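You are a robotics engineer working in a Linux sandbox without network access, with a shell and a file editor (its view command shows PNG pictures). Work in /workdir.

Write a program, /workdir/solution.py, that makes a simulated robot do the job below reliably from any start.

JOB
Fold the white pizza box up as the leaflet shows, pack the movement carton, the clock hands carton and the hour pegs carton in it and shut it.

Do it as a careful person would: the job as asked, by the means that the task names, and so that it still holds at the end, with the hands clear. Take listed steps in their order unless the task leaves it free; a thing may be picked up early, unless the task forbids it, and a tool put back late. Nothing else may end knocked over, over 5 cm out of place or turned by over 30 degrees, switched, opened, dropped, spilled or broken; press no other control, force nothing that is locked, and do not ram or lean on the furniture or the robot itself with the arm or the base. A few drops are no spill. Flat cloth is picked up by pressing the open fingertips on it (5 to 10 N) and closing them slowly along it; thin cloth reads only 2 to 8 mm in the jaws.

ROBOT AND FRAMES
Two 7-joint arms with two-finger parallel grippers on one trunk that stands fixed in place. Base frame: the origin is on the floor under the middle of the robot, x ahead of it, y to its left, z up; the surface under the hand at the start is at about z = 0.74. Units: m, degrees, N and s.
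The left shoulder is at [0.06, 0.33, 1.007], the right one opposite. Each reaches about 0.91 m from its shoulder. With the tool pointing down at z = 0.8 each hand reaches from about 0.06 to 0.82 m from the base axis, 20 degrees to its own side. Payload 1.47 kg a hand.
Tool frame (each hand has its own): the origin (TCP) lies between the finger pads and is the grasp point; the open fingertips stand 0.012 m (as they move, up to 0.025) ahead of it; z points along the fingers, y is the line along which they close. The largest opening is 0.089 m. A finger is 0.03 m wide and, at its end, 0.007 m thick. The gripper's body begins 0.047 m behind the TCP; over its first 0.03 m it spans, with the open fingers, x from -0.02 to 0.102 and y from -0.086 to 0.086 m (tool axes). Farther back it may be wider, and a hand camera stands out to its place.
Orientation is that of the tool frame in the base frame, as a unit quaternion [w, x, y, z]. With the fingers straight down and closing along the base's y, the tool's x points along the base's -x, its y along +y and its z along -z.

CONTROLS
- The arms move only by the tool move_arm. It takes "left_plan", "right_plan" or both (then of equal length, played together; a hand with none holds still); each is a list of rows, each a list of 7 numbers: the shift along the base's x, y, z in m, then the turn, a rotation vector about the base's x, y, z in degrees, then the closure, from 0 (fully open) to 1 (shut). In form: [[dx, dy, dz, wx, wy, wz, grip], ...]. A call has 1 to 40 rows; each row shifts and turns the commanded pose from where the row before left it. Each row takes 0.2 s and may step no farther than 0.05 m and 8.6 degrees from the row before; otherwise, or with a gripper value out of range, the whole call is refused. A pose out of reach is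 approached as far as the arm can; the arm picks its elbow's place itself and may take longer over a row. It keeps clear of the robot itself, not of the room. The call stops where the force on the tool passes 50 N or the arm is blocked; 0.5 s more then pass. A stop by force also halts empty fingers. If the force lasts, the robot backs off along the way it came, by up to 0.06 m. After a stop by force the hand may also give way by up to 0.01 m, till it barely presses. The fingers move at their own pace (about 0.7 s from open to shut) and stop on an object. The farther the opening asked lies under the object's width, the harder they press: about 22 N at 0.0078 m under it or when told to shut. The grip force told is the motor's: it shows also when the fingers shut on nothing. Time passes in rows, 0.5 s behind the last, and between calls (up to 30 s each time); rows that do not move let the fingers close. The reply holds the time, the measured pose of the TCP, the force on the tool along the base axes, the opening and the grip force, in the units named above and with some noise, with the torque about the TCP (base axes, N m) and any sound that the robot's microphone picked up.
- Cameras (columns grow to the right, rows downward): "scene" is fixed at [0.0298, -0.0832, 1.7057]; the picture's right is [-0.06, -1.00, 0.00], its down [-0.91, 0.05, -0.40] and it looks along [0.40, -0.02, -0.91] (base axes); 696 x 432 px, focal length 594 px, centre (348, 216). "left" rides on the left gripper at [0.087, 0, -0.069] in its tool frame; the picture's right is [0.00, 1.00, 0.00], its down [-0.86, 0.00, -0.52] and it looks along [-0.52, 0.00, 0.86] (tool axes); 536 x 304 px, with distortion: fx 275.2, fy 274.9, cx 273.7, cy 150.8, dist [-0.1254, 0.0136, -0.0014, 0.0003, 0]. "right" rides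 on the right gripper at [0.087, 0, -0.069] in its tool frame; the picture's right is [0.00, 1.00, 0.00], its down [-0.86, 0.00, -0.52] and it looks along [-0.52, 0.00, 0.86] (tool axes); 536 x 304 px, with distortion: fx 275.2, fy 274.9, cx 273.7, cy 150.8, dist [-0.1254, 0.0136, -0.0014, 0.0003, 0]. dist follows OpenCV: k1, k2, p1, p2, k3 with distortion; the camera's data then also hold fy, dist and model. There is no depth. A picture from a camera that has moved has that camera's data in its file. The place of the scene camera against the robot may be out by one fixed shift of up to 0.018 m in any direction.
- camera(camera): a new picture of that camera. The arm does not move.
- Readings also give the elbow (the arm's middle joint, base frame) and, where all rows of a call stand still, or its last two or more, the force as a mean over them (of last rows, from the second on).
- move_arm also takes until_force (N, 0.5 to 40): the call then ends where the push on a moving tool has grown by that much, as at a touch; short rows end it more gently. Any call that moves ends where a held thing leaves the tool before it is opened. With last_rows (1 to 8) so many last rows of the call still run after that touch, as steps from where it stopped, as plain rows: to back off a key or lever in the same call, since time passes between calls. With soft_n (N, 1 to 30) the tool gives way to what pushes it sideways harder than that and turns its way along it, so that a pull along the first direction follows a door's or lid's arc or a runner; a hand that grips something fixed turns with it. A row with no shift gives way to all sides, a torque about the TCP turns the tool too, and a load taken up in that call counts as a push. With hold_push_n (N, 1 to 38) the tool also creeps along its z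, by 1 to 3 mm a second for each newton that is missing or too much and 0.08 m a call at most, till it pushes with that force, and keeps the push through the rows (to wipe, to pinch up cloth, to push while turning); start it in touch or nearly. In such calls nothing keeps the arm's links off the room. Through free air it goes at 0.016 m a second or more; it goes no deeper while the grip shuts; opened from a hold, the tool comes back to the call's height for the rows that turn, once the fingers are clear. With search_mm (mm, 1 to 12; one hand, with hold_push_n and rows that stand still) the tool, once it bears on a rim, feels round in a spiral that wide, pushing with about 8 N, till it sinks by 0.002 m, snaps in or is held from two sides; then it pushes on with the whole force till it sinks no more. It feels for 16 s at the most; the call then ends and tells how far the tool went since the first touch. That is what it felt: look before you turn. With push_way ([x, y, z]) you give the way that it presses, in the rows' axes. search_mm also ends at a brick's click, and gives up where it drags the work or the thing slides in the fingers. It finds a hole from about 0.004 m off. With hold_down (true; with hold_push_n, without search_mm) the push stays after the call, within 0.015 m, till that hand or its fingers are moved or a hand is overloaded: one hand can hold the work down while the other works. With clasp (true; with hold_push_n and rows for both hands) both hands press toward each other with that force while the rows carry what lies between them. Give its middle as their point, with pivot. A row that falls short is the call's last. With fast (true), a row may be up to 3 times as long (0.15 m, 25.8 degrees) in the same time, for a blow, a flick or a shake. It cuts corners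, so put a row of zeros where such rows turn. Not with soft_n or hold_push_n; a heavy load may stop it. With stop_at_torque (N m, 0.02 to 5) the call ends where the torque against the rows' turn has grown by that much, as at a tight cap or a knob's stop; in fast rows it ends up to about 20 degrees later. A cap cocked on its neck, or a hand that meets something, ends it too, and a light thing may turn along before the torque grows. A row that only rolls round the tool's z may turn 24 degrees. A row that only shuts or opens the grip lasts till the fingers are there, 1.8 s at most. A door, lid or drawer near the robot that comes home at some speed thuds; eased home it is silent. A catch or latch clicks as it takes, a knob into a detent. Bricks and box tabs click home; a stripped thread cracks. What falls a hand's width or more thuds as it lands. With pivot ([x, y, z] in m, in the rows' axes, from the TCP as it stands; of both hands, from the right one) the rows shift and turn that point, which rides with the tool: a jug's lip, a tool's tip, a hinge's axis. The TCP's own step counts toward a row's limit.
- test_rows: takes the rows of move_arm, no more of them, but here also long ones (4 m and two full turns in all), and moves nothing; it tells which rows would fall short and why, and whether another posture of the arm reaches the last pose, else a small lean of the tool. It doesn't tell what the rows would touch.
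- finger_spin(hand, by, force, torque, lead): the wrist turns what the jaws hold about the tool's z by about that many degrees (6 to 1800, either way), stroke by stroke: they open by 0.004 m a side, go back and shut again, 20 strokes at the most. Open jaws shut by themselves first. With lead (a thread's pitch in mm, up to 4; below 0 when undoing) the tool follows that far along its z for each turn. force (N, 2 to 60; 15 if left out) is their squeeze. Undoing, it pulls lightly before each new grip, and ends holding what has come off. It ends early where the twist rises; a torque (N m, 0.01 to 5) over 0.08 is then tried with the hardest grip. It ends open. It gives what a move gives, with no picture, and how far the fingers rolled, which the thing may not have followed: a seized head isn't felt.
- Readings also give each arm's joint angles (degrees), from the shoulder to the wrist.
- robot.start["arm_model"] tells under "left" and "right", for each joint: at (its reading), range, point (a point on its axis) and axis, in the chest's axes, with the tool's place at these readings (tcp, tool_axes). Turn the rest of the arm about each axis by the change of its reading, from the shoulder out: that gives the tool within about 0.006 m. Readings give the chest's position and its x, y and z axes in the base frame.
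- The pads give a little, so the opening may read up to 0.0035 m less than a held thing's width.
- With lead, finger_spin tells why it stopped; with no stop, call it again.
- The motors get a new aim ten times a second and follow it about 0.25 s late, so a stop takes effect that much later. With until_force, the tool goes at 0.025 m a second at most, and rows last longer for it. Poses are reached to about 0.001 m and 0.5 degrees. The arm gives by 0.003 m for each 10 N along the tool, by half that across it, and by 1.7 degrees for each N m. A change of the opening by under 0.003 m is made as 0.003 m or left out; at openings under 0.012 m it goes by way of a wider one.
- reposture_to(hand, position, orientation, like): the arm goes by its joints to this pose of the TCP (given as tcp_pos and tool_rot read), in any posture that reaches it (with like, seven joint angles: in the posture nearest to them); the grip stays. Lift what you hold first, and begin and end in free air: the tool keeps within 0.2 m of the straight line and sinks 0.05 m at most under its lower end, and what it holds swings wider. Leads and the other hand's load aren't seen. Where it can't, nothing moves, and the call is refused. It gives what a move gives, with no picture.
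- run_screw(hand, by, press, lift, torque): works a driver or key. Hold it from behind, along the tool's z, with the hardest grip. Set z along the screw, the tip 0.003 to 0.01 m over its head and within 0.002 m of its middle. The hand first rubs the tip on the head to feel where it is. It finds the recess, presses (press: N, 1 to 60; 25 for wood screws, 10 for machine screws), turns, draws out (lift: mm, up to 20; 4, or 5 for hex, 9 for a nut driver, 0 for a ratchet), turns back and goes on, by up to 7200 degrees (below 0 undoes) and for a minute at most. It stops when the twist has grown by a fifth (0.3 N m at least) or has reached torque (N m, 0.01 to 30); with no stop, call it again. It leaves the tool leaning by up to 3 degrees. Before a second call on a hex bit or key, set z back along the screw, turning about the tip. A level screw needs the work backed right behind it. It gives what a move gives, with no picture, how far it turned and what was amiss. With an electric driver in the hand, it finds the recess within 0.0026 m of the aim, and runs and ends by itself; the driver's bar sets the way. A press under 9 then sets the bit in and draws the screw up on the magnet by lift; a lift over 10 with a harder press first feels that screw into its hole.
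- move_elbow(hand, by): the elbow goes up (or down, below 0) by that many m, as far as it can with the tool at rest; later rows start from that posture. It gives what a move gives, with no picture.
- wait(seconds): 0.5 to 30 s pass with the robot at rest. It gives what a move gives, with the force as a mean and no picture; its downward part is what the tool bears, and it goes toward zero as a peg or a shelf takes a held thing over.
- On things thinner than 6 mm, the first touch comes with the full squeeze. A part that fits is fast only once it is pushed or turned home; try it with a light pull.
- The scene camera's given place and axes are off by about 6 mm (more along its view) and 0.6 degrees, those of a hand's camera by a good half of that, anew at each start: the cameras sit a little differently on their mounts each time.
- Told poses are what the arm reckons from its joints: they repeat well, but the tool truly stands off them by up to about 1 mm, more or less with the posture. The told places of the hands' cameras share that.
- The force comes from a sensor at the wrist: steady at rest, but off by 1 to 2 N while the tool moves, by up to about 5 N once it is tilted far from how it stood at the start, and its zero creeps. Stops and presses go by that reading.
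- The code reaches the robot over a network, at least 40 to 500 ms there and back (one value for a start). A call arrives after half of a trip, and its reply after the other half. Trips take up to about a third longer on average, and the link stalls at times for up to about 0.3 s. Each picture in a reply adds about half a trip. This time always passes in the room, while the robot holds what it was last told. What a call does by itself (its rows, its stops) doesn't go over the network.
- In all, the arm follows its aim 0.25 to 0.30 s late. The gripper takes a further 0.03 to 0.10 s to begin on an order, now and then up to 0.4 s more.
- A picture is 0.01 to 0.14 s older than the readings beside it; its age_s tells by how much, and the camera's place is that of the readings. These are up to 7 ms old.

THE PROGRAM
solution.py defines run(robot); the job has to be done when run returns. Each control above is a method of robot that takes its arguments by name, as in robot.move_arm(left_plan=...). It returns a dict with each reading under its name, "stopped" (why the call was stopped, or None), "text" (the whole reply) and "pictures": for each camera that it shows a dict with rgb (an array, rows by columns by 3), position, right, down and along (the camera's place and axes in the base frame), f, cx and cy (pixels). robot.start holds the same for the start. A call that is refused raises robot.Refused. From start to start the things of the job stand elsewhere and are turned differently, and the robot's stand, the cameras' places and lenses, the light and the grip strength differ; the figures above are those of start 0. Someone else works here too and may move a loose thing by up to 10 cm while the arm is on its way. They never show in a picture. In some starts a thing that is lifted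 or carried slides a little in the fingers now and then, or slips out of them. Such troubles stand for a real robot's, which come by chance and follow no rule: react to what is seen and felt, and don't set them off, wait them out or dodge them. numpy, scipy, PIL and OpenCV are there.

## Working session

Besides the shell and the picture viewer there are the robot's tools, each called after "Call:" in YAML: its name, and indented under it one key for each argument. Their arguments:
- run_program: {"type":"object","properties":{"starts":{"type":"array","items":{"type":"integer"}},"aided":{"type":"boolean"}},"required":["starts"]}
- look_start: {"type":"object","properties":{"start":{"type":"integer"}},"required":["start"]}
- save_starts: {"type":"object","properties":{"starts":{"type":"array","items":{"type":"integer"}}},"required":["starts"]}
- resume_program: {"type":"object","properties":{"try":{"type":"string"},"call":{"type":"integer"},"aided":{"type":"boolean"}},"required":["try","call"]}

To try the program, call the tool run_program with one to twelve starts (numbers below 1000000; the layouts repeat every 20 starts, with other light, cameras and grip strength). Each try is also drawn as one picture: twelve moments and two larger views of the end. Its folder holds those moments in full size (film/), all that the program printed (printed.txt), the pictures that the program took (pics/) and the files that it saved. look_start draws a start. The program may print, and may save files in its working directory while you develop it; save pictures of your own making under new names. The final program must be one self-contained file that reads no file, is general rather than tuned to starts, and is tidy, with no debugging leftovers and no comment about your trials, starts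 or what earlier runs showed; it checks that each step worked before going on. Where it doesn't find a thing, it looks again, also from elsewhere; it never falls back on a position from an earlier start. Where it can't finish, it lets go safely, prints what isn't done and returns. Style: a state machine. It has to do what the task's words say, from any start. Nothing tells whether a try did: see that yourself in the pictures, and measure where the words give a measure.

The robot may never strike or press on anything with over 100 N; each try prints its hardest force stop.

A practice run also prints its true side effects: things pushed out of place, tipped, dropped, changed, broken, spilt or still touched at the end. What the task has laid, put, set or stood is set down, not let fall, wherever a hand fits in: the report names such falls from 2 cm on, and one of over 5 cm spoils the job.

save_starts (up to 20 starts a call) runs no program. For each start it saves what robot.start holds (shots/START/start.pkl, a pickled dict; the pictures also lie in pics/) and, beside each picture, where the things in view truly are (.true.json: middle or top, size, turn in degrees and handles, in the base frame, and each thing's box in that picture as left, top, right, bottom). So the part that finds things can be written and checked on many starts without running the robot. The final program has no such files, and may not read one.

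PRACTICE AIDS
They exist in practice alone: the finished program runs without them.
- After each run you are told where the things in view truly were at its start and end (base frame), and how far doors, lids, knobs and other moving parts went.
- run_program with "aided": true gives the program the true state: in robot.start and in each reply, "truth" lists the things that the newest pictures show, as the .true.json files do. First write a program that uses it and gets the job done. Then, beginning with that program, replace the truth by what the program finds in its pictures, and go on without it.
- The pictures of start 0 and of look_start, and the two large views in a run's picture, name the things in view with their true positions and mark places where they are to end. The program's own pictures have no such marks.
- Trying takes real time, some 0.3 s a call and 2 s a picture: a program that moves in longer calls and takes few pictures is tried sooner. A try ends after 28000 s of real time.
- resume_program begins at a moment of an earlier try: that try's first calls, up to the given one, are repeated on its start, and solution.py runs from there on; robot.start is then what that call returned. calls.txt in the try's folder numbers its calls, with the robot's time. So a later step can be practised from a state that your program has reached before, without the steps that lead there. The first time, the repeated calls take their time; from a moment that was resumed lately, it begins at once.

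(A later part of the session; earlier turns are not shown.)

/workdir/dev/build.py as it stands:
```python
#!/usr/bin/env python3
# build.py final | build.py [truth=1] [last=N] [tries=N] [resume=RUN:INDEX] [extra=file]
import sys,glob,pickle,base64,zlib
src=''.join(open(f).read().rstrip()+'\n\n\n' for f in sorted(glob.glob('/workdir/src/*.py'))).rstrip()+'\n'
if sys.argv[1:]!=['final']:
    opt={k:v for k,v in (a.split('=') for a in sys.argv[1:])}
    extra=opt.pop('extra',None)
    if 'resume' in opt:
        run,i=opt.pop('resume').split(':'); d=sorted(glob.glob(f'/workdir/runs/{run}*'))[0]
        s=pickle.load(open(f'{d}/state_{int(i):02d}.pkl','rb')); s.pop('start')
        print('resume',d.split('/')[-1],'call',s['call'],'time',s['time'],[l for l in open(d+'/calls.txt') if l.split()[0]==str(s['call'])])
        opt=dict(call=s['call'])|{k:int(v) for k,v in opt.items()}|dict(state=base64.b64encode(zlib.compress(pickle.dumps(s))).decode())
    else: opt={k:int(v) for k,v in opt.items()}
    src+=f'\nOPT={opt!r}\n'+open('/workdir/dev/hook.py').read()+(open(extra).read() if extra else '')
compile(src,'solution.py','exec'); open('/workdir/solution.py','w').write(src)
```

```bash
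cd /workdir; sed -n 1,330p src/i_job.py
```

```text
# ---------------------------------------------------------------- both hands at the box

class Job:
    """The robot, and all that is believed about the things on the table."""

    def __init__(self, robot):
        self.robot, self.reply = robot, robot.start
        self.box = self.around = None
        self.guesses = self.possible = []
        self.cartons, self.packed, self.failed_grips = {}, [], []
        self.lost = False
        self.tries, self.false_alarms = 1, 0
        self.clicks = 0
        self.hands = [Hand(self, "left"), Hand(self, "right")]
        self.planner = Planner(self)

    def call(self, method, **arguments):
        self.reply = getattr(self.robot, method)(**arguments)
        self.clicks += str(self.reply.get("heard")).count("click")
        return self.reply

    def rest_pose(self, hand):
        return Pose.of_tip((330, 500 * hand.side, 220), tool_axes(heading(32 * hand.side)), 0)

    def fly(self, goals):
        goals = {hand: goal for hand, goal in goals.items() if not hand.is_near(goal)}
        for hand, poses in self.planner.routes(goals):
            hand.play(poses, step=48, swing=8.4)
            hand.raise_elbow()

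    def high_views(self):
        views, y = [], (160, 210, 270)[self.tries % 3]
        for x, lean in ((340, 20), (380, 0), (430, -20)):
            self.fly({hand: Pose.of_tip((x, y * hand.side, 310), tool_axes(heading(190 * hand.side), X, lean), 0)
                      for hand in self.hands})
            views += [hand.view() for hand in self.hands]
        return views

    def view_pose(self, hand, spot, camera):
        """A pose over a spot in the world, or as near as the arm gets; camera counts from the
        arm's own direction."""
        bearing, far = hand.bearing(spot), np.clip(np.linalg.norm((spot - hand.shoulder)[:2]), 300, 640)
        tip = (*(hand.shoulder + far * heading(bearing))[:2], spot[2])
        return Pose.of_tip(tip, tool_axes(heading(bearing + camera)), 0)

    def expect(self, guesses):
        """Name the ways in which creases may stand after the work that now begins."""
        self.guesses = self.possible = guesses

    def read(self, views):
        """Bring the belief about the box up to date. Guesses are kept till views decide them. Views
        that miss the box are passed over once it has been found again and again where it was."""
        box, lead = read_box(views, self.box, self.guesses)
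        self.lost = box is None and self.false_alarms < 2
        if self.lost:
            raise Trouble("the box is not where it was")
        self.box, self.guesses = box or self.box, self.guesses if lead < 4 else []
        return views

    def look(self, *hands):
        return self.read([hand.view() for hand in hands])

    def inspect(self, hand):
        """Look at the box; while creases stay in doubt, look at them from other sides too."""
        views, start = self.look(hand), hand.now
        for swing in (80, -80, 40, -40, 130, -130):
            if self.guesses and len(views) < 3:
                spot = self.box.outlines()[NAMES.index(next(iter(self.guesses[0])))].mean(0)
                camera = heading_of(start.axes[:, 0]) + swing
                pose = Pose.of_tip((*spot[:2], max(spot[2] + 90, 140)), tool_axes(heading(camera)), hand.opening)
                if self.planner.clearance(hand, pose) > 5:
                    self.fly({hand: pose})
                    views = self.read(views + [hand.view()])
        self.guesses = []

    @property
    def unpacked(self):
        return [carton for carton in CARTONS if carton.name not in self.packed]

    def note_cartons(self, views):
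        for carton in self.unpacked:
            sighting = find_carton(views, self.box, carton)
            if sighting:
                self.cartons[carton.name] = sighting

    def find_again(self):
        views, last, lost = self.high_views(), self.box, self.lost
        if read_box(views, last, self.guesses)[0] is None:
            self.box = find_box(views, last) or last
        self.read(views)
        self.false_alarms += lost and np.linalg.norm(self.box.place - last.place) < 5

    def slide_box(self, place):
        """Take the box by a side that stands, or press on it while none does, and slide it to a place."""
        sides = [(99 * out[0], y, 30) for side, out in SIDES for y in (-45, 0, 45) if self.box.angles[f"{side} side"] > 70]
        choices = [Choice(hand, [Pose.of_tip(spot, tool_axes(camera, Y, lean), 36 if sides else 80)], abs(lean) / 4, None)
                   for hand in self.hands for camera in (Y, -Y) for lean in (0, 20, -20)
                   for spot in sides or [(0, y, 3 + FINGER_HALF * abs(sin(lean))) for y in (0, -60, -120)]]
        margins = self.planner.margins_of(choices, np.array([self.box.place, place])).min(0)
        hand, (pose,), *_ = choices[np.argmax(margins.clip(max=AMPLE) - [c.cost for c in choices])]
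        self.fly({other: self.rest_pose(other) for other in self.hands if other is not hand})
        self.fly({hand: withdrawn(pose).in_world(self.box.place)})
        self.look(hand)
        if sides:
            hand.move([withdrawn(pose, 65)])
            hand.lower_to(pose)
            hand.move([pose.opened(0)] * 4)
        else:
            hand.come_down_on(pose)
            hand.press(18, 2)
        start, change = hand.aim, place - self.box.place
        change[2] = wrap(change[2])
        hand.play([start.in_world(self.box.place + share * change) for share in np.linspace(0, 1, 6)[1:]], step=10, swing=3)
        self.box = self.box.but(place=place)
        if sides:
            hand.move([hand.aim.opened(pose.opening)] * 3)
        hand.lift_off()
        self.look(hand)

    def is_free(self, pose, passing):
        """Whether a hand at a pose in box axes keeps off all that stands up, also while creases
        pass these angles."""
        balls = arm_balls(*pose, pose.tcp, pose.tcp)[:HAND]
        return all((self.box.but(angles, (0, 0, 0)).distance(balls) - RADII[:HAND]).min() > 8 for angles in [{}, *passing])

    def works(self, ways, poses_of):
        """Each hand with each way to do a piece of work."""
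        return [Choice(hand, [raised(poses[0]), *poses], 0, way)
                for way in ways for poses in [poses_of(way)] for hand in self.hands]

    def holds(self, spots, passing):
        """Each way to hold the box down at one of the spots while creases pass these angles."""
        choices = []
        for (rank, spot), way, lean, side in itertools.product(enumerate(spots), range(0, 360, 30), (12, 24, 35), (1, -1)):
            pose = press_at((*spot, 3), tool_axes(heading(way + 90 * side), heading(way), lean))
            if self.is_free(pose, passing):
                choices += [Choice(hand, [withdrawn(pose), pose], lean / 8 + rank / 2, None) for hand in self.hands]
        return choices

    def arrange(self, works, holds):
        """Plan a piece of work, and slide the box to where it can be done."""
        for _ in range(4):
            plan = self.planner.best(works, holds)
            if plan.margin < -15:
                break
            if plan.place is self.box.place:
                return plan
            self.slide_box(plan.place)
        raise Trouble("there is no room to work")

    def prepare(self, works, holds, force):
        """Hold the box down with one hand and bring the other over its work."""
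        plan = self.arrange(works, holds)
        self.fly({choice.hand: choice.poses[0].in_world(self.box.place) for choice in (plan.hold, plan.work)})
        self.look(*self.hands)
        if np.linalg.norm((self.box.place - plan.place)[:2]) > 25:
            raise Trouble("the box has moved")
        plan.hold.hand.hold(plan.hold.poses[1], force)
        self.inspect(plan.work.hand)
        self.fly({plan.work.hand: plan.work.poses[0].in_world(self.box.place)})
        return plan.work.hand, plan.work.detail

    def let_go(self):
        for hand in self.hands:
            if hand.holding:
                hand.lift_off()

    def back_off(self):
        """Take both hands off the work, the holding one last. One that is hemmed in goes again."""
        for hand in 2 * sorted(self.hands, key=lambda hand: hand.holding):
            try:
                hand.retreat()
            except (Trouble, self.robot.Refused) as trouble:
                print(f"backing off: {trouble}")


# ---------------------------------------------------------------- the steps
#
# Each step does its work, looks at the result and says whether it is good. It may be entered
# again at any time, and then goes on from what it sees.

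def spread(name, low, high):
    return [{name: angle} for angle in range(low, high + 1, 4)]


def pull_free(job, hidden):
    """Slide the blank out from under whatever hides its outline. False if nothing lies on it."""
    hidden = hidden[job.around.room(hidden)[1] < 16]
    if len(hidden) < 6:
        return False
    job.around.add([hidden[np.linalg.norm(hidden - point, axis=1) < 150] for point in hidden])
    places = job.planner.free_places()
    if len(places):
        job.slide_box(places[np.linalg.norm((places - job.box.place) * (1, 1, 4), axis=1).argmin()])
    return len(places) > 0


def survey(job):
    """Find the blank and all around it, and calibrate the hand cameras on the blank's outline."""
    job.box = job.around = None
    for hand in job.hands:
        hand.mount[:] = 0
    high = job.high_views()
    job.box = find_box(high)
    if job.box is None:
        return False
    job.around, low = Surroundings(high, job.box), []
    for camera in (100, 0, -100):
        job.fly({hand: job.view_pose(hand, to_world(job.box.place, vec(0, y, 150)), camera * hand.side)
                 for hand, y in zip(job.hands, (120, -240))})
        low += [hand.view() for hand in job.hands]
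    views = high + low
    job.box = fit_box(views, job.box, {}, (14, 10, 7, 4, 2.5, 2.5), mounts=[hand.mount for hand in job.hands])
    job.around = Surroundings(high, job.box)
    job.note_cartons(views)
    if any(share_seen(group, job.box) < 0.55 for group in (high, low[0::2], low[1::2])):
        return False
    return job.tries > 4 or not pull_free(job, hidden_outline(views, job.box))


def raise_flap(job, name, hinge, out, length, spots, goal, most):
    """Crease a side, a wing or the lid's flap till it rests at about the goal angle."""
    def poses(flap):
        return [flap.ready_pose(FLAP_SCOOP), flap.arc_pose(50), flap.arc_pose(100), flap.press_pose(15),
                flap.press_pose(150 if most else 80)]

    def check():
        hand.move([raised(flap.press_pose(15))])
        job.inspect(hand)
        job.fly({hand: raised(flap.press_pose(15)).in_world(job.box.place)})

    ears = EARS.get(name, ())
    guesses = [guess | dict.fromkeys(ears, bend) for guess in spread(name, 0, 120) for bend in ((0, -18, -35) if ears else (0,))]
    hand, flap = job.prepare(job.works([Flap(hinge, out, length, side) for side in (1, -1)], poses),
                             job.holds(spots, [{name: angle} for angle in (60, 100, 125, 155)]), 30)
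    bent = 100
    if job.box.angles[name] < 25:
        job.expect(guesses)
        lift_flap(hand, flap, FLAP_SCOOP._replace(force=7 + 1.5 * min(job.tries, 4)), bent)
        check()
    for _ in range(3):
        if not 25 < job.box.angles[name] < goal - 4:
            break
        job.expect(guesses)
        bent = overbend(hand, flap, min(bent + (goal - job.box.angles[name]) / SET_SHARE, 168), most)
        check()
    return job.box.angles[name] > goal - 7


def raise_side(job, side, out):
    spots = [(x * out[0], y) for y in (0, 35, -35) for x in (0, -20, -40)]
    return raise_flap(job, f"{side} side", 96.5 * out, out, 49.1, spots, 86, 30)


def raise_wing(job, side, out):
    spots = [(x * out[0], y) for y in (-215, -180) for x in (-35, 0)]
    return raise_flap(job, f"{side} wing", 92 * out - 247 * Y, out, 39.4, spots, 95, 15)


def raise_lid_flap(job):
    return raise_flap(job, "flap", -314 * Y, -Y, 40, [(0, -200), (0, -175), (0, -155)], 45, 15)


def fold_ear(job, name, across, end):
    side = PANELS[name].parent
    spots = [(x * across[0], y * end[1]) for x, y in ((0, -20), (0, -50), (-40, -50))]
    hand, ear = job.prepare(
        job.works([Ear(across, end, camera) for camera in (X, Y, -X, -Y)],
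                  lambda ear: [ear.pose(angle) for angle in (-55, 20, 90, 155)]),
        job.holds(spots, [{name: angle} for angle in (90, 125, 155)]), 18)
    if job.box.angles[name] < 78:
        job.expect([guess | {side: job.box.angles[side] - sag} for guess in spread(name, -38, 120) for sag in (0, 6)])
        turn_ear_in(hand, ear, job.box.angles[name] - 28, min(150 + 5 * job.tries, 165))
        hand.move([raised(ear.pose(45))])
        job.inspect(hand)
    return job.box.angles[name] > 74


def strip_guesses():
    """How the strip may lie: flat, creased, curled, caught on the floor or locked."""
    def strip(wall, top, inner):
        return {"front wall": wall, "wall top": top, "inner wall": inner}

    return ([strip(0, 0, 0), strip(90, 90, 90) | SQUARED, strip(90, 76, 103) | SQUARED]
            + [strip(wall, top, 2) for wall in range(10, 51, 5) for top in (12, 21, 30, 39)]
            + [strip(wall, *knee) for wall in (44, 50, 56) for knee in ((54, 28), (54, 42), (50, 60), (35, 65))])


def fold_front_wall(job):
    """Raise the front wall, roll the inner wall over the ears and lock its two tabs in the floor."""
    def poses(strip):
        return [strip.ready_pose(STRIP_SCOOP), strip.knee_pose(88, 48, 0, 12), strip.curl_pose(89, 174).shifted(-15 * Y),
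                strip.wall_pose(46, 67), strip.jaw_pose(90, 15), strip.jaw_pose(180, -12, 72)]

    def wall():
        return job.box.angles["front wall"]

    def check():
        over = Pose.of_tip((0, 130, 150), strip.axes(0), hand.opening)
        hand.move([over])
        job.inspect(hand)
        job.fly({hand: over.in_world(job.box.place)})

    hand, strip = job.prepare(job.works([Strip(91.5 * Y, Y, 101.1, side) for side in (-1, 1)], poses),
                              job.holds([(0, -55), (35, -50), (-35, -50)], []), 30)
    if wall() < 25:
        job.expect(strip_guesses())
        crease_strip(hand, strip, STRIP_SCOOP._replace(force=5 + 2 * min(job.tries, 4)))
        check()
    if 25 <= wall() < 75:
        job.expect(strip_guesses())
        curl_strip(hand, strip)
        roll_strip(hand, strip)
        check()
    if wall() < 75:
        return False
    job.expect(strip_guesses())
    thickness, height = lock_strip(hand, strip, (0,) if job.tries == 1 else (0, 45, -45))
    check()
    return thickness < 13 and height < 52.5 and wall() > 85 and (job.clicks >= 2 or job.tries > 2)


Pick = namedtuple("Pick", "carton hand place width spare pose")


def grip_pose(place, height, opening, lean=0):
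    return Pose.of_tip((*place[:2], height), tool_axes(heading(place[2]), heading(place[2]), -lean), min(opening, FULL_OPENING))


def grips(seen, quarter, spare):
```

```bash
cd /workdir; sed -n 331,660p src/i_job.py
```

```text
    """Poses astride a carton, each with a cost. The hand leans with one that lies askew as far as
    it can, and may take it off its middle."""
    width, across = seen.size[1 - quarter % 2], seen.axes @ heading(90 * quarter + 90)
    yaw = heading_of(across) - 90
    if not seen.askew:
        return [(grip_pose((*seen.place[:2], yaw), seen.floor + 5, width + spare), 0)]
    tilt = heading_of((seen.axes[2, 2], -seen.axes[:, 2] @ heading(yaw)))
    opening, along = np.ptp(seen.corners @ heading(yaw + 90)) + spare, heading(yaw) * cos(tilt) + Z * sin(tilt)
    poses = [(grip_pose((*spot[:2], yaw), spot[2], opening, lean), abs(tilt - lean) / 2 + abs(off) + 90 * abs(across[2]))
             for lean in {np.clip(tilt, -8, most) for most in (35, 22, 8)}
             for off in (0, -10, 10) for spot in [seen.middle + off * along]]
    return [(pose.shifted(4 * pose.axes[:, 2]), cost) for pose, cost in poses]


def finger_room(job, carton, pose):
    """How far the fingers at a pose in world axes keep from the walls and from the other cartons."""
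    points = np.array([pose.tip((x, side * (pose.opening / 2 + out), -back))
                       for out, back in ((0, 4), (7, 10), (13, 10), (16, 42)) for x in (-15, -5, 5, 15) for side in (1, -1)])
    gaps, points = [job.box.distance(points).min() - HALF_CARD], points[:-8]
    for other in CARTONS:
        if other is not carton and other.name in job.cartons:
            place, _, size, *_ = job.cartons[other.name]
            local = to_local(other.spot, to_local(job.box.place, points)) if other.name in job.packed else to_local(place, points)
            gaps.append((abs(local) - size / 2)[:, :2].max(1).min())
    return min(gaps)


def symmetry(carton):
    return 90 if carton.size[0] == carton.size[1] else 180


def packings(job):
    """Ways to pack the first carton in the list that the fingers can get down beside."""
    judged = []
    for (rank, carton), quarter, spare, hand in itertools.product(enumerate(job.unpacked), range(4), (16, 7), job.hands):
        seen = job.cartons[carton.name]
        place, width = seen.place + 90 * quarter * Z, seen.size[1 - quarter % 2]
        failures = sum(np.linalg.norm(wrap(place - failed, 180)) < 8 for failed in job.failed_grips)
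        for pose, cost in grips(seen, quarter, spare) if width < FULL_OPENING - 10 else []:
            cost += (12 * max(3 - finger_room(job, carton, pose), 0) - min(job.planner.reach(hand, [withdrawn(pose), pose]), AMPLE)
                     - spare + 10 * width / seen.size[1] + 60 * rank + 25 * failures)
            judged.append((cost, 90 * quarter, Pick(carton, hand, place, width, spare, pose)))
    judged.sort(key=lambda entry: entry[0])
    least, _, first = judged[0]
    carton, choices = first.carton, {}
    for cost, turned, pick in judged:
        for angle in range(turned % symmetry(carton), 360, symmetry(carton)):
            if pick.carton is carton and cost < least + 30:
                poses = [grip_pose(carton.spot + angle * Z, height, pick.width - 3) for height in (HOVER, 5.5)]
                choices.setdefault((pick.hand, angle), Choice(pick.hand, poses, cost - least, pick))
    return list(choices.values())


def sight(job, carton, views, *floor):
    """Where the views show a carton. If they do not, it has to be searched for."""
    job.cartons[carton.name] = find_carton(views, job.box, carton, *floor)
    if job.cartons[carton.name] is None:
        del job.cartons[carton.name]
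        raise Trouble(f"the {carton.name} is not in view")
    return job.cartons[carton.name]


def search_cartons(job):
    """Look for the cartons from high up, and from nearer by at one that seems to lie askew."""
    views = job.read(job.high_views())
    job.note_cartons(views)
    for carton in job.unpacked:
        seen = find_askew(views, job.box, carton)
        if seen and (seen.askew or carton.name not in job.cartons):
            hand, spot = min(job.hands, key=lambda hand: np.linalg.norm(seen.middle - hand.shoulder)), vec(*seen.place[:2], 170)
            for camera in (100, 0, -100):
                job.fly({hand: job.view_pose(hand, spot, camera)})
                views.append(hand.view())
            seen = find_askew(views, job.box, carton) or seen
            job.cartons[carton.name] = seen if seen.askew else seen._replace(tilt=np.zeros(3))
        if carton.name not in job.cartons:
            raise Trouble(f"the {carton.name} is not in view")


def take_askew_carton(job, pick):
    """Grip a carton that lies askew. Gives the pose of that grip, and by how much (tool axes) the
    carton's lowest edge hangs off where a flat one's would be."""
    carton, hand, place, width, _, grip = pick
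    last = job.cartons.pop(carton.name)
    job.fly({hand: withdrawn(grip, HOVER + 20)})
    seen = find_askew([hand.view()], job.box, carton, last)
    if seen is None or np.linalg.norm(seen.middle - last.middle) > 12:
        raise Trouble(f"the {carton.name} has moved")
    hand.play([withdrawn(grip, last.corners[:, 2].max() + 15)])
    hand.play([grip], step=4, until_force=3)
    if np.linalg.norm(hand.now.tcp - grip.tcp) > 7:
        job.failed_grips.append(place)
        hand.play([withdrawn(grip)])
        raise Trouble(f"the fingers did not get down beside the {carton.name}")
    grip = Pose.of_tip(hand.now.tip() + Z, grip.axes, width - 3)
    hand.play([grip.opened(hand.opening)] + [grip] * 4)
    if not hand.grips(width):
        raise Trouble(f"the fingers missed the {carton.name}")
    corners = (last.corners - grip.tip()) @ grip.axes
    along, _, down = corners[corners[:, 2].argmax()]
    return grip, vec(along - math.copysign(last.size[:2].sum() - width, along - corners[:, 0].mean()) / 2, 0, max(down - 2.5, 1))


def take_carton(job, pick):
    """Look at the carton, feel for what it lies on, look once more and grip it. Gives the pose of that grip."""
    def follow(views, *floor):
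        change = sight(job, carton, views, *floor).place - place
        change[2] = wrap(change[2], 90)
        if np.linalg.norm(change) > 18:
            raise Trouble(f"the {carton.name} has moved")
        return place + change

    carton, hand, place, width, spare, _ = pick
    job.fly({hand: grip_pose(place, HOVER, width + spare)})
    views = [hand.view()]
    job.note_cartons(views)
    place = follow(views)
    _, floor, size, *_ = job.cartons[carton.name]
    hand.play([grip_pose(place, height, width + spare) for height in (HOVER, max(floor + size[2] + 25, 60))])
    hand.play([grip_pose(place, floor - 14, width + spare)], step=4, until_force=3)
    if hand.now.tip()[2] > floor + 7:
        job.failed_grips.append(place)
        hand.retreat()
        sight(job, carton, [hand.view()])
        raise Trouble(f"the fingers did not get down beside the {carton.name}")
    floor = hand.now.tip()[2]
    grip = grip_pose(follow([hand.view()], floor, 1.5), floor + 2.5, width - 3)
    hand.play([grip.opened(hand.opening)] + [grip] * 4)
    del job.cartons[carton.name]
    if not hand.grips(width):
        raise Trouble(f"the fingers missed the {carton.name}")
    return grip


def carry(job, pick, goal, hang=0):
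    """Take the held carton just over the box's walls to a pose in world axes, allow for how it
    lies in the fingers, and lower it till it rests on something. True if that is about the goal."""
    hand, height = pick.hand, 68 + 1.5 * hang
    other = next(other for other in job.hands if other is not hand)
    hand.play(job.planner.route(hand, hand.world_aim(), hand.roll(), raised(goal, height), other.balls(), height)[1], carrying=True)
    held = not hang and find_carton([hand.view()], job.box, pick.carton, 65, 4)
    if held and held.floor > 45:
        along = goal.axes[:, 0]
        goal = goal.shifted(along * np.clip((hand.now.tip() - held.place * (1, 1, 0)) @ along, -25, 25))
        hand.play([raised(goal, height)], carrying=True)
    if not hand.play([goal.shifted(15 * Z)], step=8, until_force=3, carrying=True) or hand.reading("force")[2] < 1:
        hand.play([goal.shifted(-7 * Z)], step=3, until_force=2, carrying=True)
    return hand.now.tip()[2] < goal.tip()[2] + 13


def pack(job):
    """Take the next carton from where it lies and set it down at its spot in the box."""
    if job.tries > 2 or any(carton.name not in job.cartons for carton in job.unpacked):
        search_cartons(job)
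    plan = job.arrange(packings(job), [])
    pick = carton, hand, _, width, *_ = plan.work.detail
    job.fly({other: job.rest_pose(other) for other in job.hands if other is not hand})
    job.fly({hand: plan.work.poses[0].opened(0).in_world(job.box.place)})
    job.look(hand)
    grip, droop = take_askew_carton(job, pick) if job.cartons[carton.name].askew else (take_carton(job, pick), np.zeros(3))
    goal = plan.work.poses[1].in_world(job.box.place)
    try:
        placed = carry(job, pick, goal.shifted(-goal.axes @ droop), droop[2])
    except Trouble:
        if not hand.grips(width):
            raise
        placed = False
    if not placed:
        carry(job, pick, grip, droop[2])
    hand.move([hand.aim.opened(width + 12)] * 3)
    hand.move([raised(hand.aim)])
    place = sight(job, carton, job.look(hand) if placed else [hand.view()], 3).place
    off = to_local(carton.spot, to_local(job.box.place, place * (1, 1, 0)))
    if abs(off[0]) < 9 and abs(off[1]) < 6 and abs(wrap(place[2] - job.box.place[2] - carton.spot[2], symmetry(carton))) < 8:
        job.packed.append(carton.name)
    return carton.name in job.packed


def floor_holds(job, lift):
    """Ways for the left hand to hold the packed box down by its floor, between the cartons, while the lid rises."""
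    poses = [press_at((-20, y, 3), tool_axes(heading(camera), Y, lean))
             for y in (0, 15, 30) for lean in (12, 18, 24, 30) for camera in range(30, 151, 15)]
    return [Choice(job.hands[0], [withdrawn(pose), pose], 0, None) for pose in poses
            if job.is_free(pose, [dict(zip(("back wall", "lid"), back_and_lid(lift)))])]


def lid_guesses(job):
    """How the lid may stand: sprung back, held over the box, or with its flap tucked in."""
    flap = min(job.box.angles["flap"], 66)
    return [{"lid": lid, "back wall": back, "flap": bent} for back, lid, bent in (
        [(back, lid, flap) for back in range(0, 61, 2) for lid in range(0, back + 1, 12)]
        + [(90, lid, flap) for lid in range(24, 77, 4)] + [(87, lid, 89) for lid in (78, 83, 88, 93)])]


def lid_lift(job):
    return job.box.angles["back wall"] + job.box.angles["lid"]


def crease_back_wall(job):
    flap = job.box.angles["flap"]
    works = job.works((X, -X), lambda camera: [hook_pose(camera, lift, flap) for lift in (0, 35, 70, 100)])
    hand, camera = job.prepare(works, floor_holds(job, 100), 18)
    if lid_lift(job) < 15:
        job.expect(lid_guesses(job))
        hook_lid(hand, camera, flap)
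        job.inspect(hand)
    return lid_lift(job) > 15


def tuck_lid_in(job):
    """One hand pushes the lid over and then backs the box; the other tucks the flap in."""
    def check(angles):
        job.box = job.box.but(angles)
        job.guesses = [guess for guess in job.possible if "flap" in angles or guess["lid"] < 77]
        job.look(front)
        if abs(lid_lift(job) - angles["back wall"] - angles["lid"]) > 12:
            raise Trouble("the lid did not follow the hand")

    front, back = job.hands
    behind, ready = (Pose.of_tip((0, y, z), tool_axes(-Y, -Y, lean), 0) for y, z, lean in ((-340, 220, 0), (-380, 170, 42)))
    job.prepare([Choice(back, [behind, ready, raise_pose(24), raise_pose(127), stop_pose(-94, 7)], 0, None)],
                floor_holds(job, 127), 18)
    job.expect(lid_guesses(job))
    lift = lid_lift(job) - ramp(lid_lift(job), (30, 90), (8, 16))
    back.move([ready, shove_pose(*back_and_lid(lift), ramp(lift, (40, 90), (42, 30)), -25)])
    back.move([raise_pose(lift)], step=20)
    back.move([raise_pose(angle) for angle in np.linspace(lift, 127, 22)[1:]])
    front.move([withdrawn(front.aim, 75)], step=20)
    front.move(sweep(front.aim, FRONT_VIEW, 0))
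    back.move([lower_pose(lid) for lid in np.linspace(37, 66, 12)[1:]], step=10)
    flap = job.box.angles["flap"]
    job.box = job.box.but(place=job.box.place + 4 * heading(job.box.place[2] + 90))
    check({"back wall": 90, "lid": 66})
    back.move([lower_pose(66)], step=5)
    front.move([catch_pose(X, flap).shifted(25 * Z)])
    front.move([catch_pose(X, flap + 5)], step=6)
    back.shift(vec(0, -20, 20), step=10)
    back.move([stop_pose(-135, 80), stop_pose(-118, 8)])
    back.move([stop_pose(-94, 7)], step=5)
    stations = np.array([(68, flap + 3), (70.5, 78), (73, 100), (75, 120), (80, 118)])
    front.move([tuck_pose(X, *between) for a, b in zip(stations, stations[1:]) for between in np.linspace(a, b, 5)[1:]])
    front.shift(vec(0, 16, 3), step=4)
    front.shift(60 * Z, step=10)
    front.move([FRONT_VIEW])
    check({"back wall": 87, "lid": 84, "flap": 89})
    back.shift(vec(0, -30, 20), step=10)
    back.move([raised(back.aim)])


def shut_lid(job):
    """Tuck the lid's flap in, press the lid home and see that it stays."""
    front = job.hands[0]
    if job.guesses:
        job.find_again()
    if lid_lift(job) < 165:
        tuck_lid_in(job)
    job.expect(lid_guesses(job))
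    job.fly({front: Pose.of_tip((0, 58, 150), tool_axes(X), 0).in_world(job.box.place)})
    front.move([Pose.of_tip((0, 58, 90), tool_axes(X), 0)])
    front.move([Pose.of_tip((0, 60, 51.5), tool_axes(X), 0)], step=4, until_force=12)
    job.call("wait", seconds=3)
    front.shift(100 * Z, step=20)
    views = [front.view()]
    front.move([FRONT_VIEW])
    job.read(views + [front.view()])
    return lid_lift(job) > 176


def rest(job):
    job.fly({hand: job.rest_pose(hand) for hand in job.hands})
    return True


# ---------------------------------------------------------------- the state machine

State = namedtuple("State", "name step arguments")
SIDES, ENDS = (("near", -X), ("far", X)), (("front", Y), ("back", -Y))
STATES = [
    State("find the things", survey, ()),
    *(State(f"raise the {side} side", raise_side, (side, out)) for side, out in SIDES),
    *(State(f"turn in the {side} {end} ear", fold_ear, (f"{side} {end} ear", across, way))
      for end, way in ENDS for side, across in SIDES),
    State("fold and lock the front wall", fold_front_wall, ()),
    *(State(f"raise the {side} wing", raise_wing, (side, out)) for side, out in SIDES),
    State("raise the lid's flap", raise_lid_flap, ()),
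    *(State(f"pack the {nth} carton", pack, ()) for nth in ("first", "second", "third")),
    State("crease the back wall", crease_back_wall, ()),
    State("shut the lid", shut_lid, ()),
    State("take the hands away", rest, ()),
]
MOST_TRIES = 8


def attempt(job, state):
    """Run a state once. True if it reached its goal; either way the hands end off the box."""
    try:
        if job.lost:
            job.find_again()
        done = state.step(job, *state.arguments)
        job.let_go()
        return done
    except (Trouble, job.robot.Refused) as trouble:
        print(f"{state.name}: {trouble}")
        job.back_off()
        return False


def run(robot):
    job, index = Job(robot), 0
    while index < len(STATES) and job.tries <= MOST_TRIES:
        if attempt(job, STATES[index]):
            index, job.tries, job.false_alarms, job.planner.wariness = index + 1, 1, 0, 0
            job.expect([])
        else:
            job.tries, job.guesses = job.tries + 1, job.possible
    if index < len(STATES):
        print("Not done:", ", ".join(state.name for state in STATES[index:]))
    else:
        print("The box is folded, packed and shut.")
```

```bash
cd /workdir; python3 dev/build.py final; wc solution.py
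```

```text
  2178  12779 104966 solution.py
```

Call:
run_program:
  starts: [215,218]

```text
start 215: the program ran to its end; ended at 1115 s after 532 calls; force stops 0; side effects: none; picture: runs/094_start215/film.png
truly, at the start (base frame, m): white pizza box middle [0.448, -0.061, 0.741], turned 161.0 degrees; movement carton middle [0.355, 0.162, 0.763], turned -82.0 degrees; white pizza box inside top [0.448, -0.063, 0.743], turned 161.0 degrees; clock hands carton middle [0.439, 0.173, 0.76], turned -82.0 degrees; hour pegs carton middle [0.513, 0.184, 0.761], turned -82.0 degrees; order goods board middle [0.434, 0.173, 0.746], turned -82.0 degrees; white pizza box back wall middle [0.409, -0.171, 0.741], turned to -0.0 degrees (shut 90.0, open 0.0); white pizza box right back ear middle [0.296, -0.13, 0.741], turned to 0.0 degrees (shut 90.0, open 0.0); white pizza box right side middle [0.334, -0.021, 0.741], turned to 0.0 degrees (shut 90.0, open 0.0); green cloth middle [0.532, 0.479, 0.757], its own corners [[0.491, 0.594, 0.741], [0.52, 0.502, 0.74], [0.648, 0.383, 0.741], [0.468, 0.442, 0.741]], 25% lying open; white pizza box inner wall middle [0.505, 0.1, 0.741], turned to -0.0 degrees (shut 90.0, open 0.0); white pizza box right front ear middle [0.373, 0.09, 0.741], turned to -0.0 degrees (shut 90.0, open 0.0); white pizza box wall top middle [0.496, 0.075, 0.741], turned to -0.0 degrees (shut 90.0, open 0.0); white pizza box lid middle [0.373, -0.276, 0.741], turned to -0.0 degrees (shut 90.0, open 0.0); white pizza box right lid wing middle [0.267, -0.242, 0.741], turned to 0.0 degrees (shut 90.0, open 0.0); white pizza box left back ear middle [0.524, -0.211, 0.741], turned to 0.0 degrees (shut 90.0, open 0.0)
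truly, at the end (base frame, m): white pizza box middle [0.487, -0.118, 0.741], turned 171.0 degrees; green cloth middle [0.532, 0.479, 0.757], its own corners [[0.491, 0.594, 0.741], [0.52, 0.502, 0.74], [0.648, 0.383, 0.741], [0.468, 0.442, 0.741]], 25% lying open; white pizza box back wall middle [0.473, -0.21, 0.766], turned to 87.5 degrees (shut 90.0, open 0.0); white pizza box left back ear middle [0.542, -0.216, 0.766], turned to 89.4 degrees (shut 90.0, open 0.0); order goods board middle [0.434, 0.172, 0.746], turned -82.0 degrees
truly, parts that move: white pizza box back wall turns from 90 (shut) to 0 (open) degrees: -0 at the start, -0.2 to 90.5 on the way, 87.5 at the end; white pizza box right back ear turns from 90 (shut) to 0 (open) degrees: 0 at the start, -39.7 to 156.5 on the way, 89.4 at the end; white pizza box right side turns from 90 (shut) to 0 (open) degrees: 0 at the start, 0 to 149.2 on the way, 89.3 at the end; white pizza box inner wall turns from 90 (shut) to 0 (open) degrees: -0 at the start, -0 to 109.4 on the way, 87.8 at the end; white pizza box right front ear turns from 90 (shut) to 0 (open) degrees: -0 at the start, -39.7 to 149.9 on the way, 89.6 at the end; white pizza box wall top turns from 90 (shut) to 0 (open) degrees: -0 at the start, -0 to 97.3 on the way, 91.4 at the end; white pizza box lid turns from 90 (shut) to 0 (open) degrees: -0 at the start, -0 to 92.9 on the way, 92.9 at the end; white pizza box right lid wing turns from 90 (shut) to 0 (open) degrees: 0 at the start, 0 to 164.7 on the way, 95.9 at the end
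The box is folded, packed and shut.

start 218: the program ran to its end; ended at 908 s after 497 calls; force stops 0; side effects: none; picture: runs/094_start218/film.png
truly, at the start (base frame, m): white pizza box middle [0.429, -0.141, 0.741], turned 177.0 degrees; movement carton middle [0.358, 0.19, 0.763], turned -90.0 degrees; white pizza box inside top [0.429, -0.143, 0.743], turned 177.0 degrees; clock hands carton middle [0.443, 0.19, 0.76], turned -90.0 degrees; hour pegs carton middle [0.518, 0.19, 0.761], turned -90.0 degrees; white pizza box front wall middle [0.435, -0.025, 0.741], turned to -0.0 degrees (shut 90.0, open 0.0); white pizza box left side middle [0.55, -0.148, 0.741], turned to 0.0 degrees (shut 90.0, open 0.0); white pizza box wall top middle [0.437, 0.003, 0.741], turned to -0.0 degrees (shut 90.0, open 0.0); order goods board middle [0.438, 0.19, 0.746], turned -90.0 degrees; white pizza box left front ear middle [0.556, -0.03, 0.741], turned to -0.0 degrees (shut 90.0, open 0.0); white pizza box right side middle [0.308, -0.135, 0.741], turned to 0.0 degrees (shut 90.0, open 0.0); white pizza box back wall middle [0.423, -0.257, 0.741], turned to -0.0 degrees (shut 90.0, open 0.0); white pizza box inner wall middle [0.438, 0.03, 0.741], turned to 0.0 degrees (shut 90.0, open 0.0); white pizza box right front ear middle [0.314, -0.018, 0.741], turned to -0.0 degrees (shut 90.0, open 0.0); white pizza box left back ear middle [0.544, -0.263, 0.741], turned to 0.0 degrees (shut 90.0, open 0.0); white pizza box right back ear middle [0.302, -0.251, 0.741], turned to 0.0 degrees (shut 90.0, open 0.0)
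truly, at the end (base frame, m): white pizza box middle [0.455, -0.157, 0.741], turned 171.0 degrees; green cloth middle [0.532, 0.479, 0.757], its own corners [[0.491, 0.594, 0.741], [0.52, 0.502, 0.74], [0.648, 0.383, 0.741], [0.468, 0.442, 0.741]], 25% lying open; white pizza box back wall middle [0.441, -0.249, 0.766], turned to 87.4 degrees (shut 90.0, open 0.0); white pizza box left back ear middle [0.509, -0.255, 0.766], turned to 89.4 degrees (shut 90.0, open 0.0); order goods board middle [0.438, 0.19, 0.746], turned -90.0 degrees; white pizza box lid middle [0.454, -0.164, 0.79], turned to 92.7 degrees (shut 90.0, open 0.0); white pizza box right side middle [0.359, -0.142, 0.766], turned to 89.7 degrees (shut 90.0, open 0.0); white pizza box left lid wing middle [0.543, -0.175, 0.771], turned to 96.1 degrees (shut 90.0, open 0.0); white pizza box left side middle [0.55, -0.172, 0.766], turned to 90.3 degrees (shut 90.0, open 0.0)
truly, parts that move: white pizza box front wall turns from 90 (shut) to 0 (open) degrees: -0 at the start, -0 to 90.6 on the way, 89.4 at the end; white pizza box left side turns from 90 (shut) to 0 (open) degrees: 0 at the start, 0 to 149.2 on the way, 90.3 at the end; white pizza box wall top turns from 90 (shut) to 0 (open) degrees: -0 at the start, -0 to 97.3 on the way, 92.5 at the end; white pizza box left front ear turns from 90 (shut) to 0 (open) degrees: -0 at the start, -40 to 149.7 on the way, 89.6 at the end; white pizza box right side turns from 90 (shut) to 0 (open) degrees: 0 at the start, 0 to 152.5 on the way, 89.7 at the end; white pizza box back wall turns from 90 (shut) to 0 (open) degrees: -0 at the start, -0.2 to 90.5 on the way, 87.4 at the end; white pizza box inner wall turns from 90 (shut) to 0 (open) degrees: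 0 at the start, 0 to 110.3 on the way, 86.7 at the end; white pizza box right front ear turns from 90 (shut) to 0 (open) degrees: -0 at the start, -51.2 to 150.5 on the way, 89.6 at the end
The box is folded, packed and shut.
```

View /workdir/runs/094_start215/film.png

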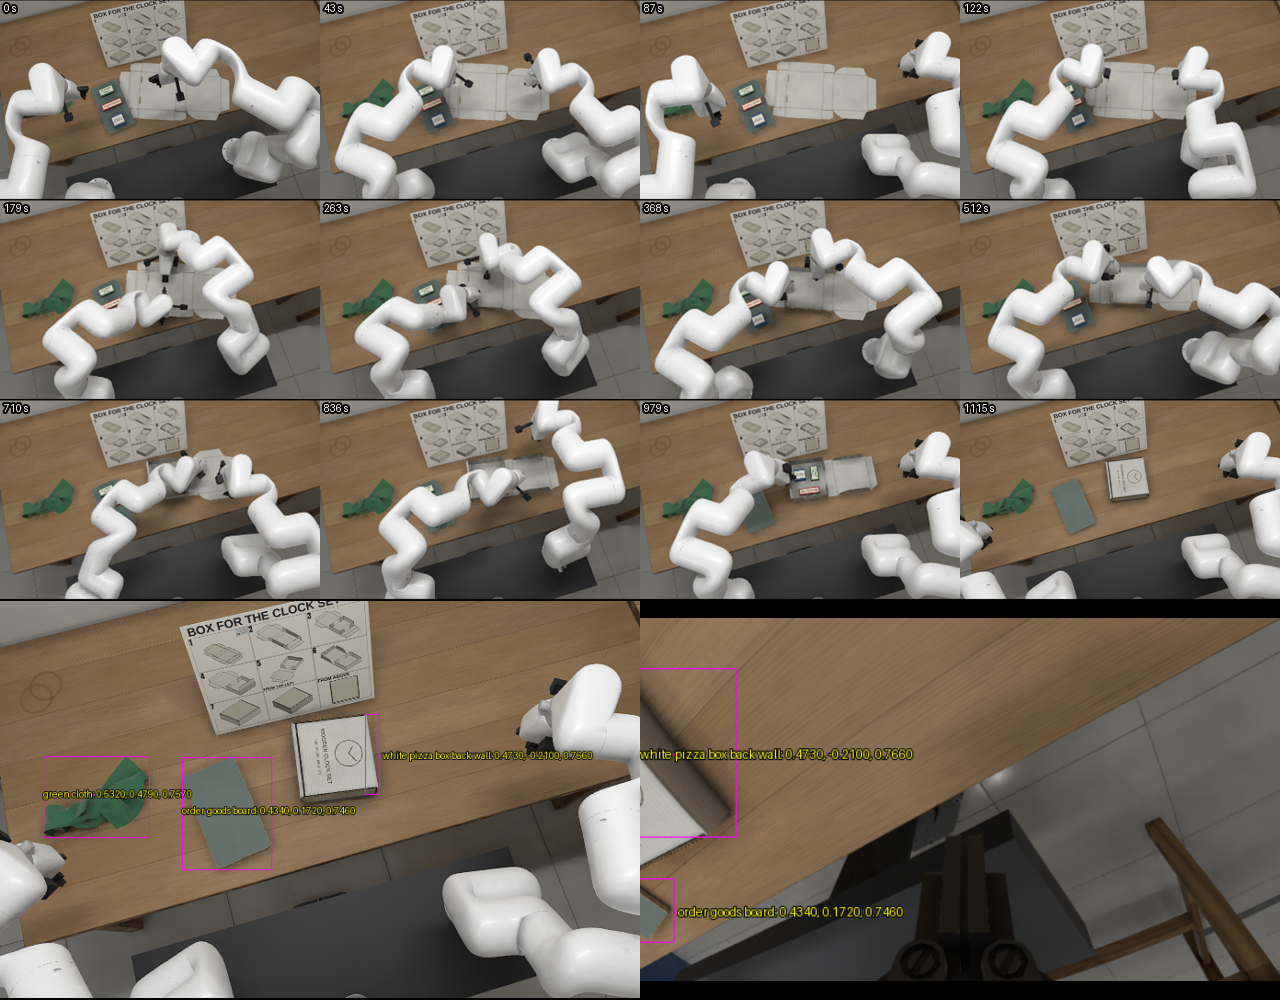

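```bash
cd /workdir; ls runs | tail -4; ls runs/094_start215 runs/094_start215/film; cat runs/094_start21*/printed.txt
```

```text
093_start55
093_start60
094_start215
094_start218
runs/094_start215:
calls.txt
film
film.png
pics
printed.txt
solution.py

runs/094_start215/film:
00_0s.png
01_43s.png
02_87s.png
03_122s.png
04_179s.png
05_263s.png
06_368s.png
07_512s.png
08_710s.png
09_836s.png
10_979s.png
11_1115s.png
The box is folded, packed and shut.
The box is folded, packed and shut.
```

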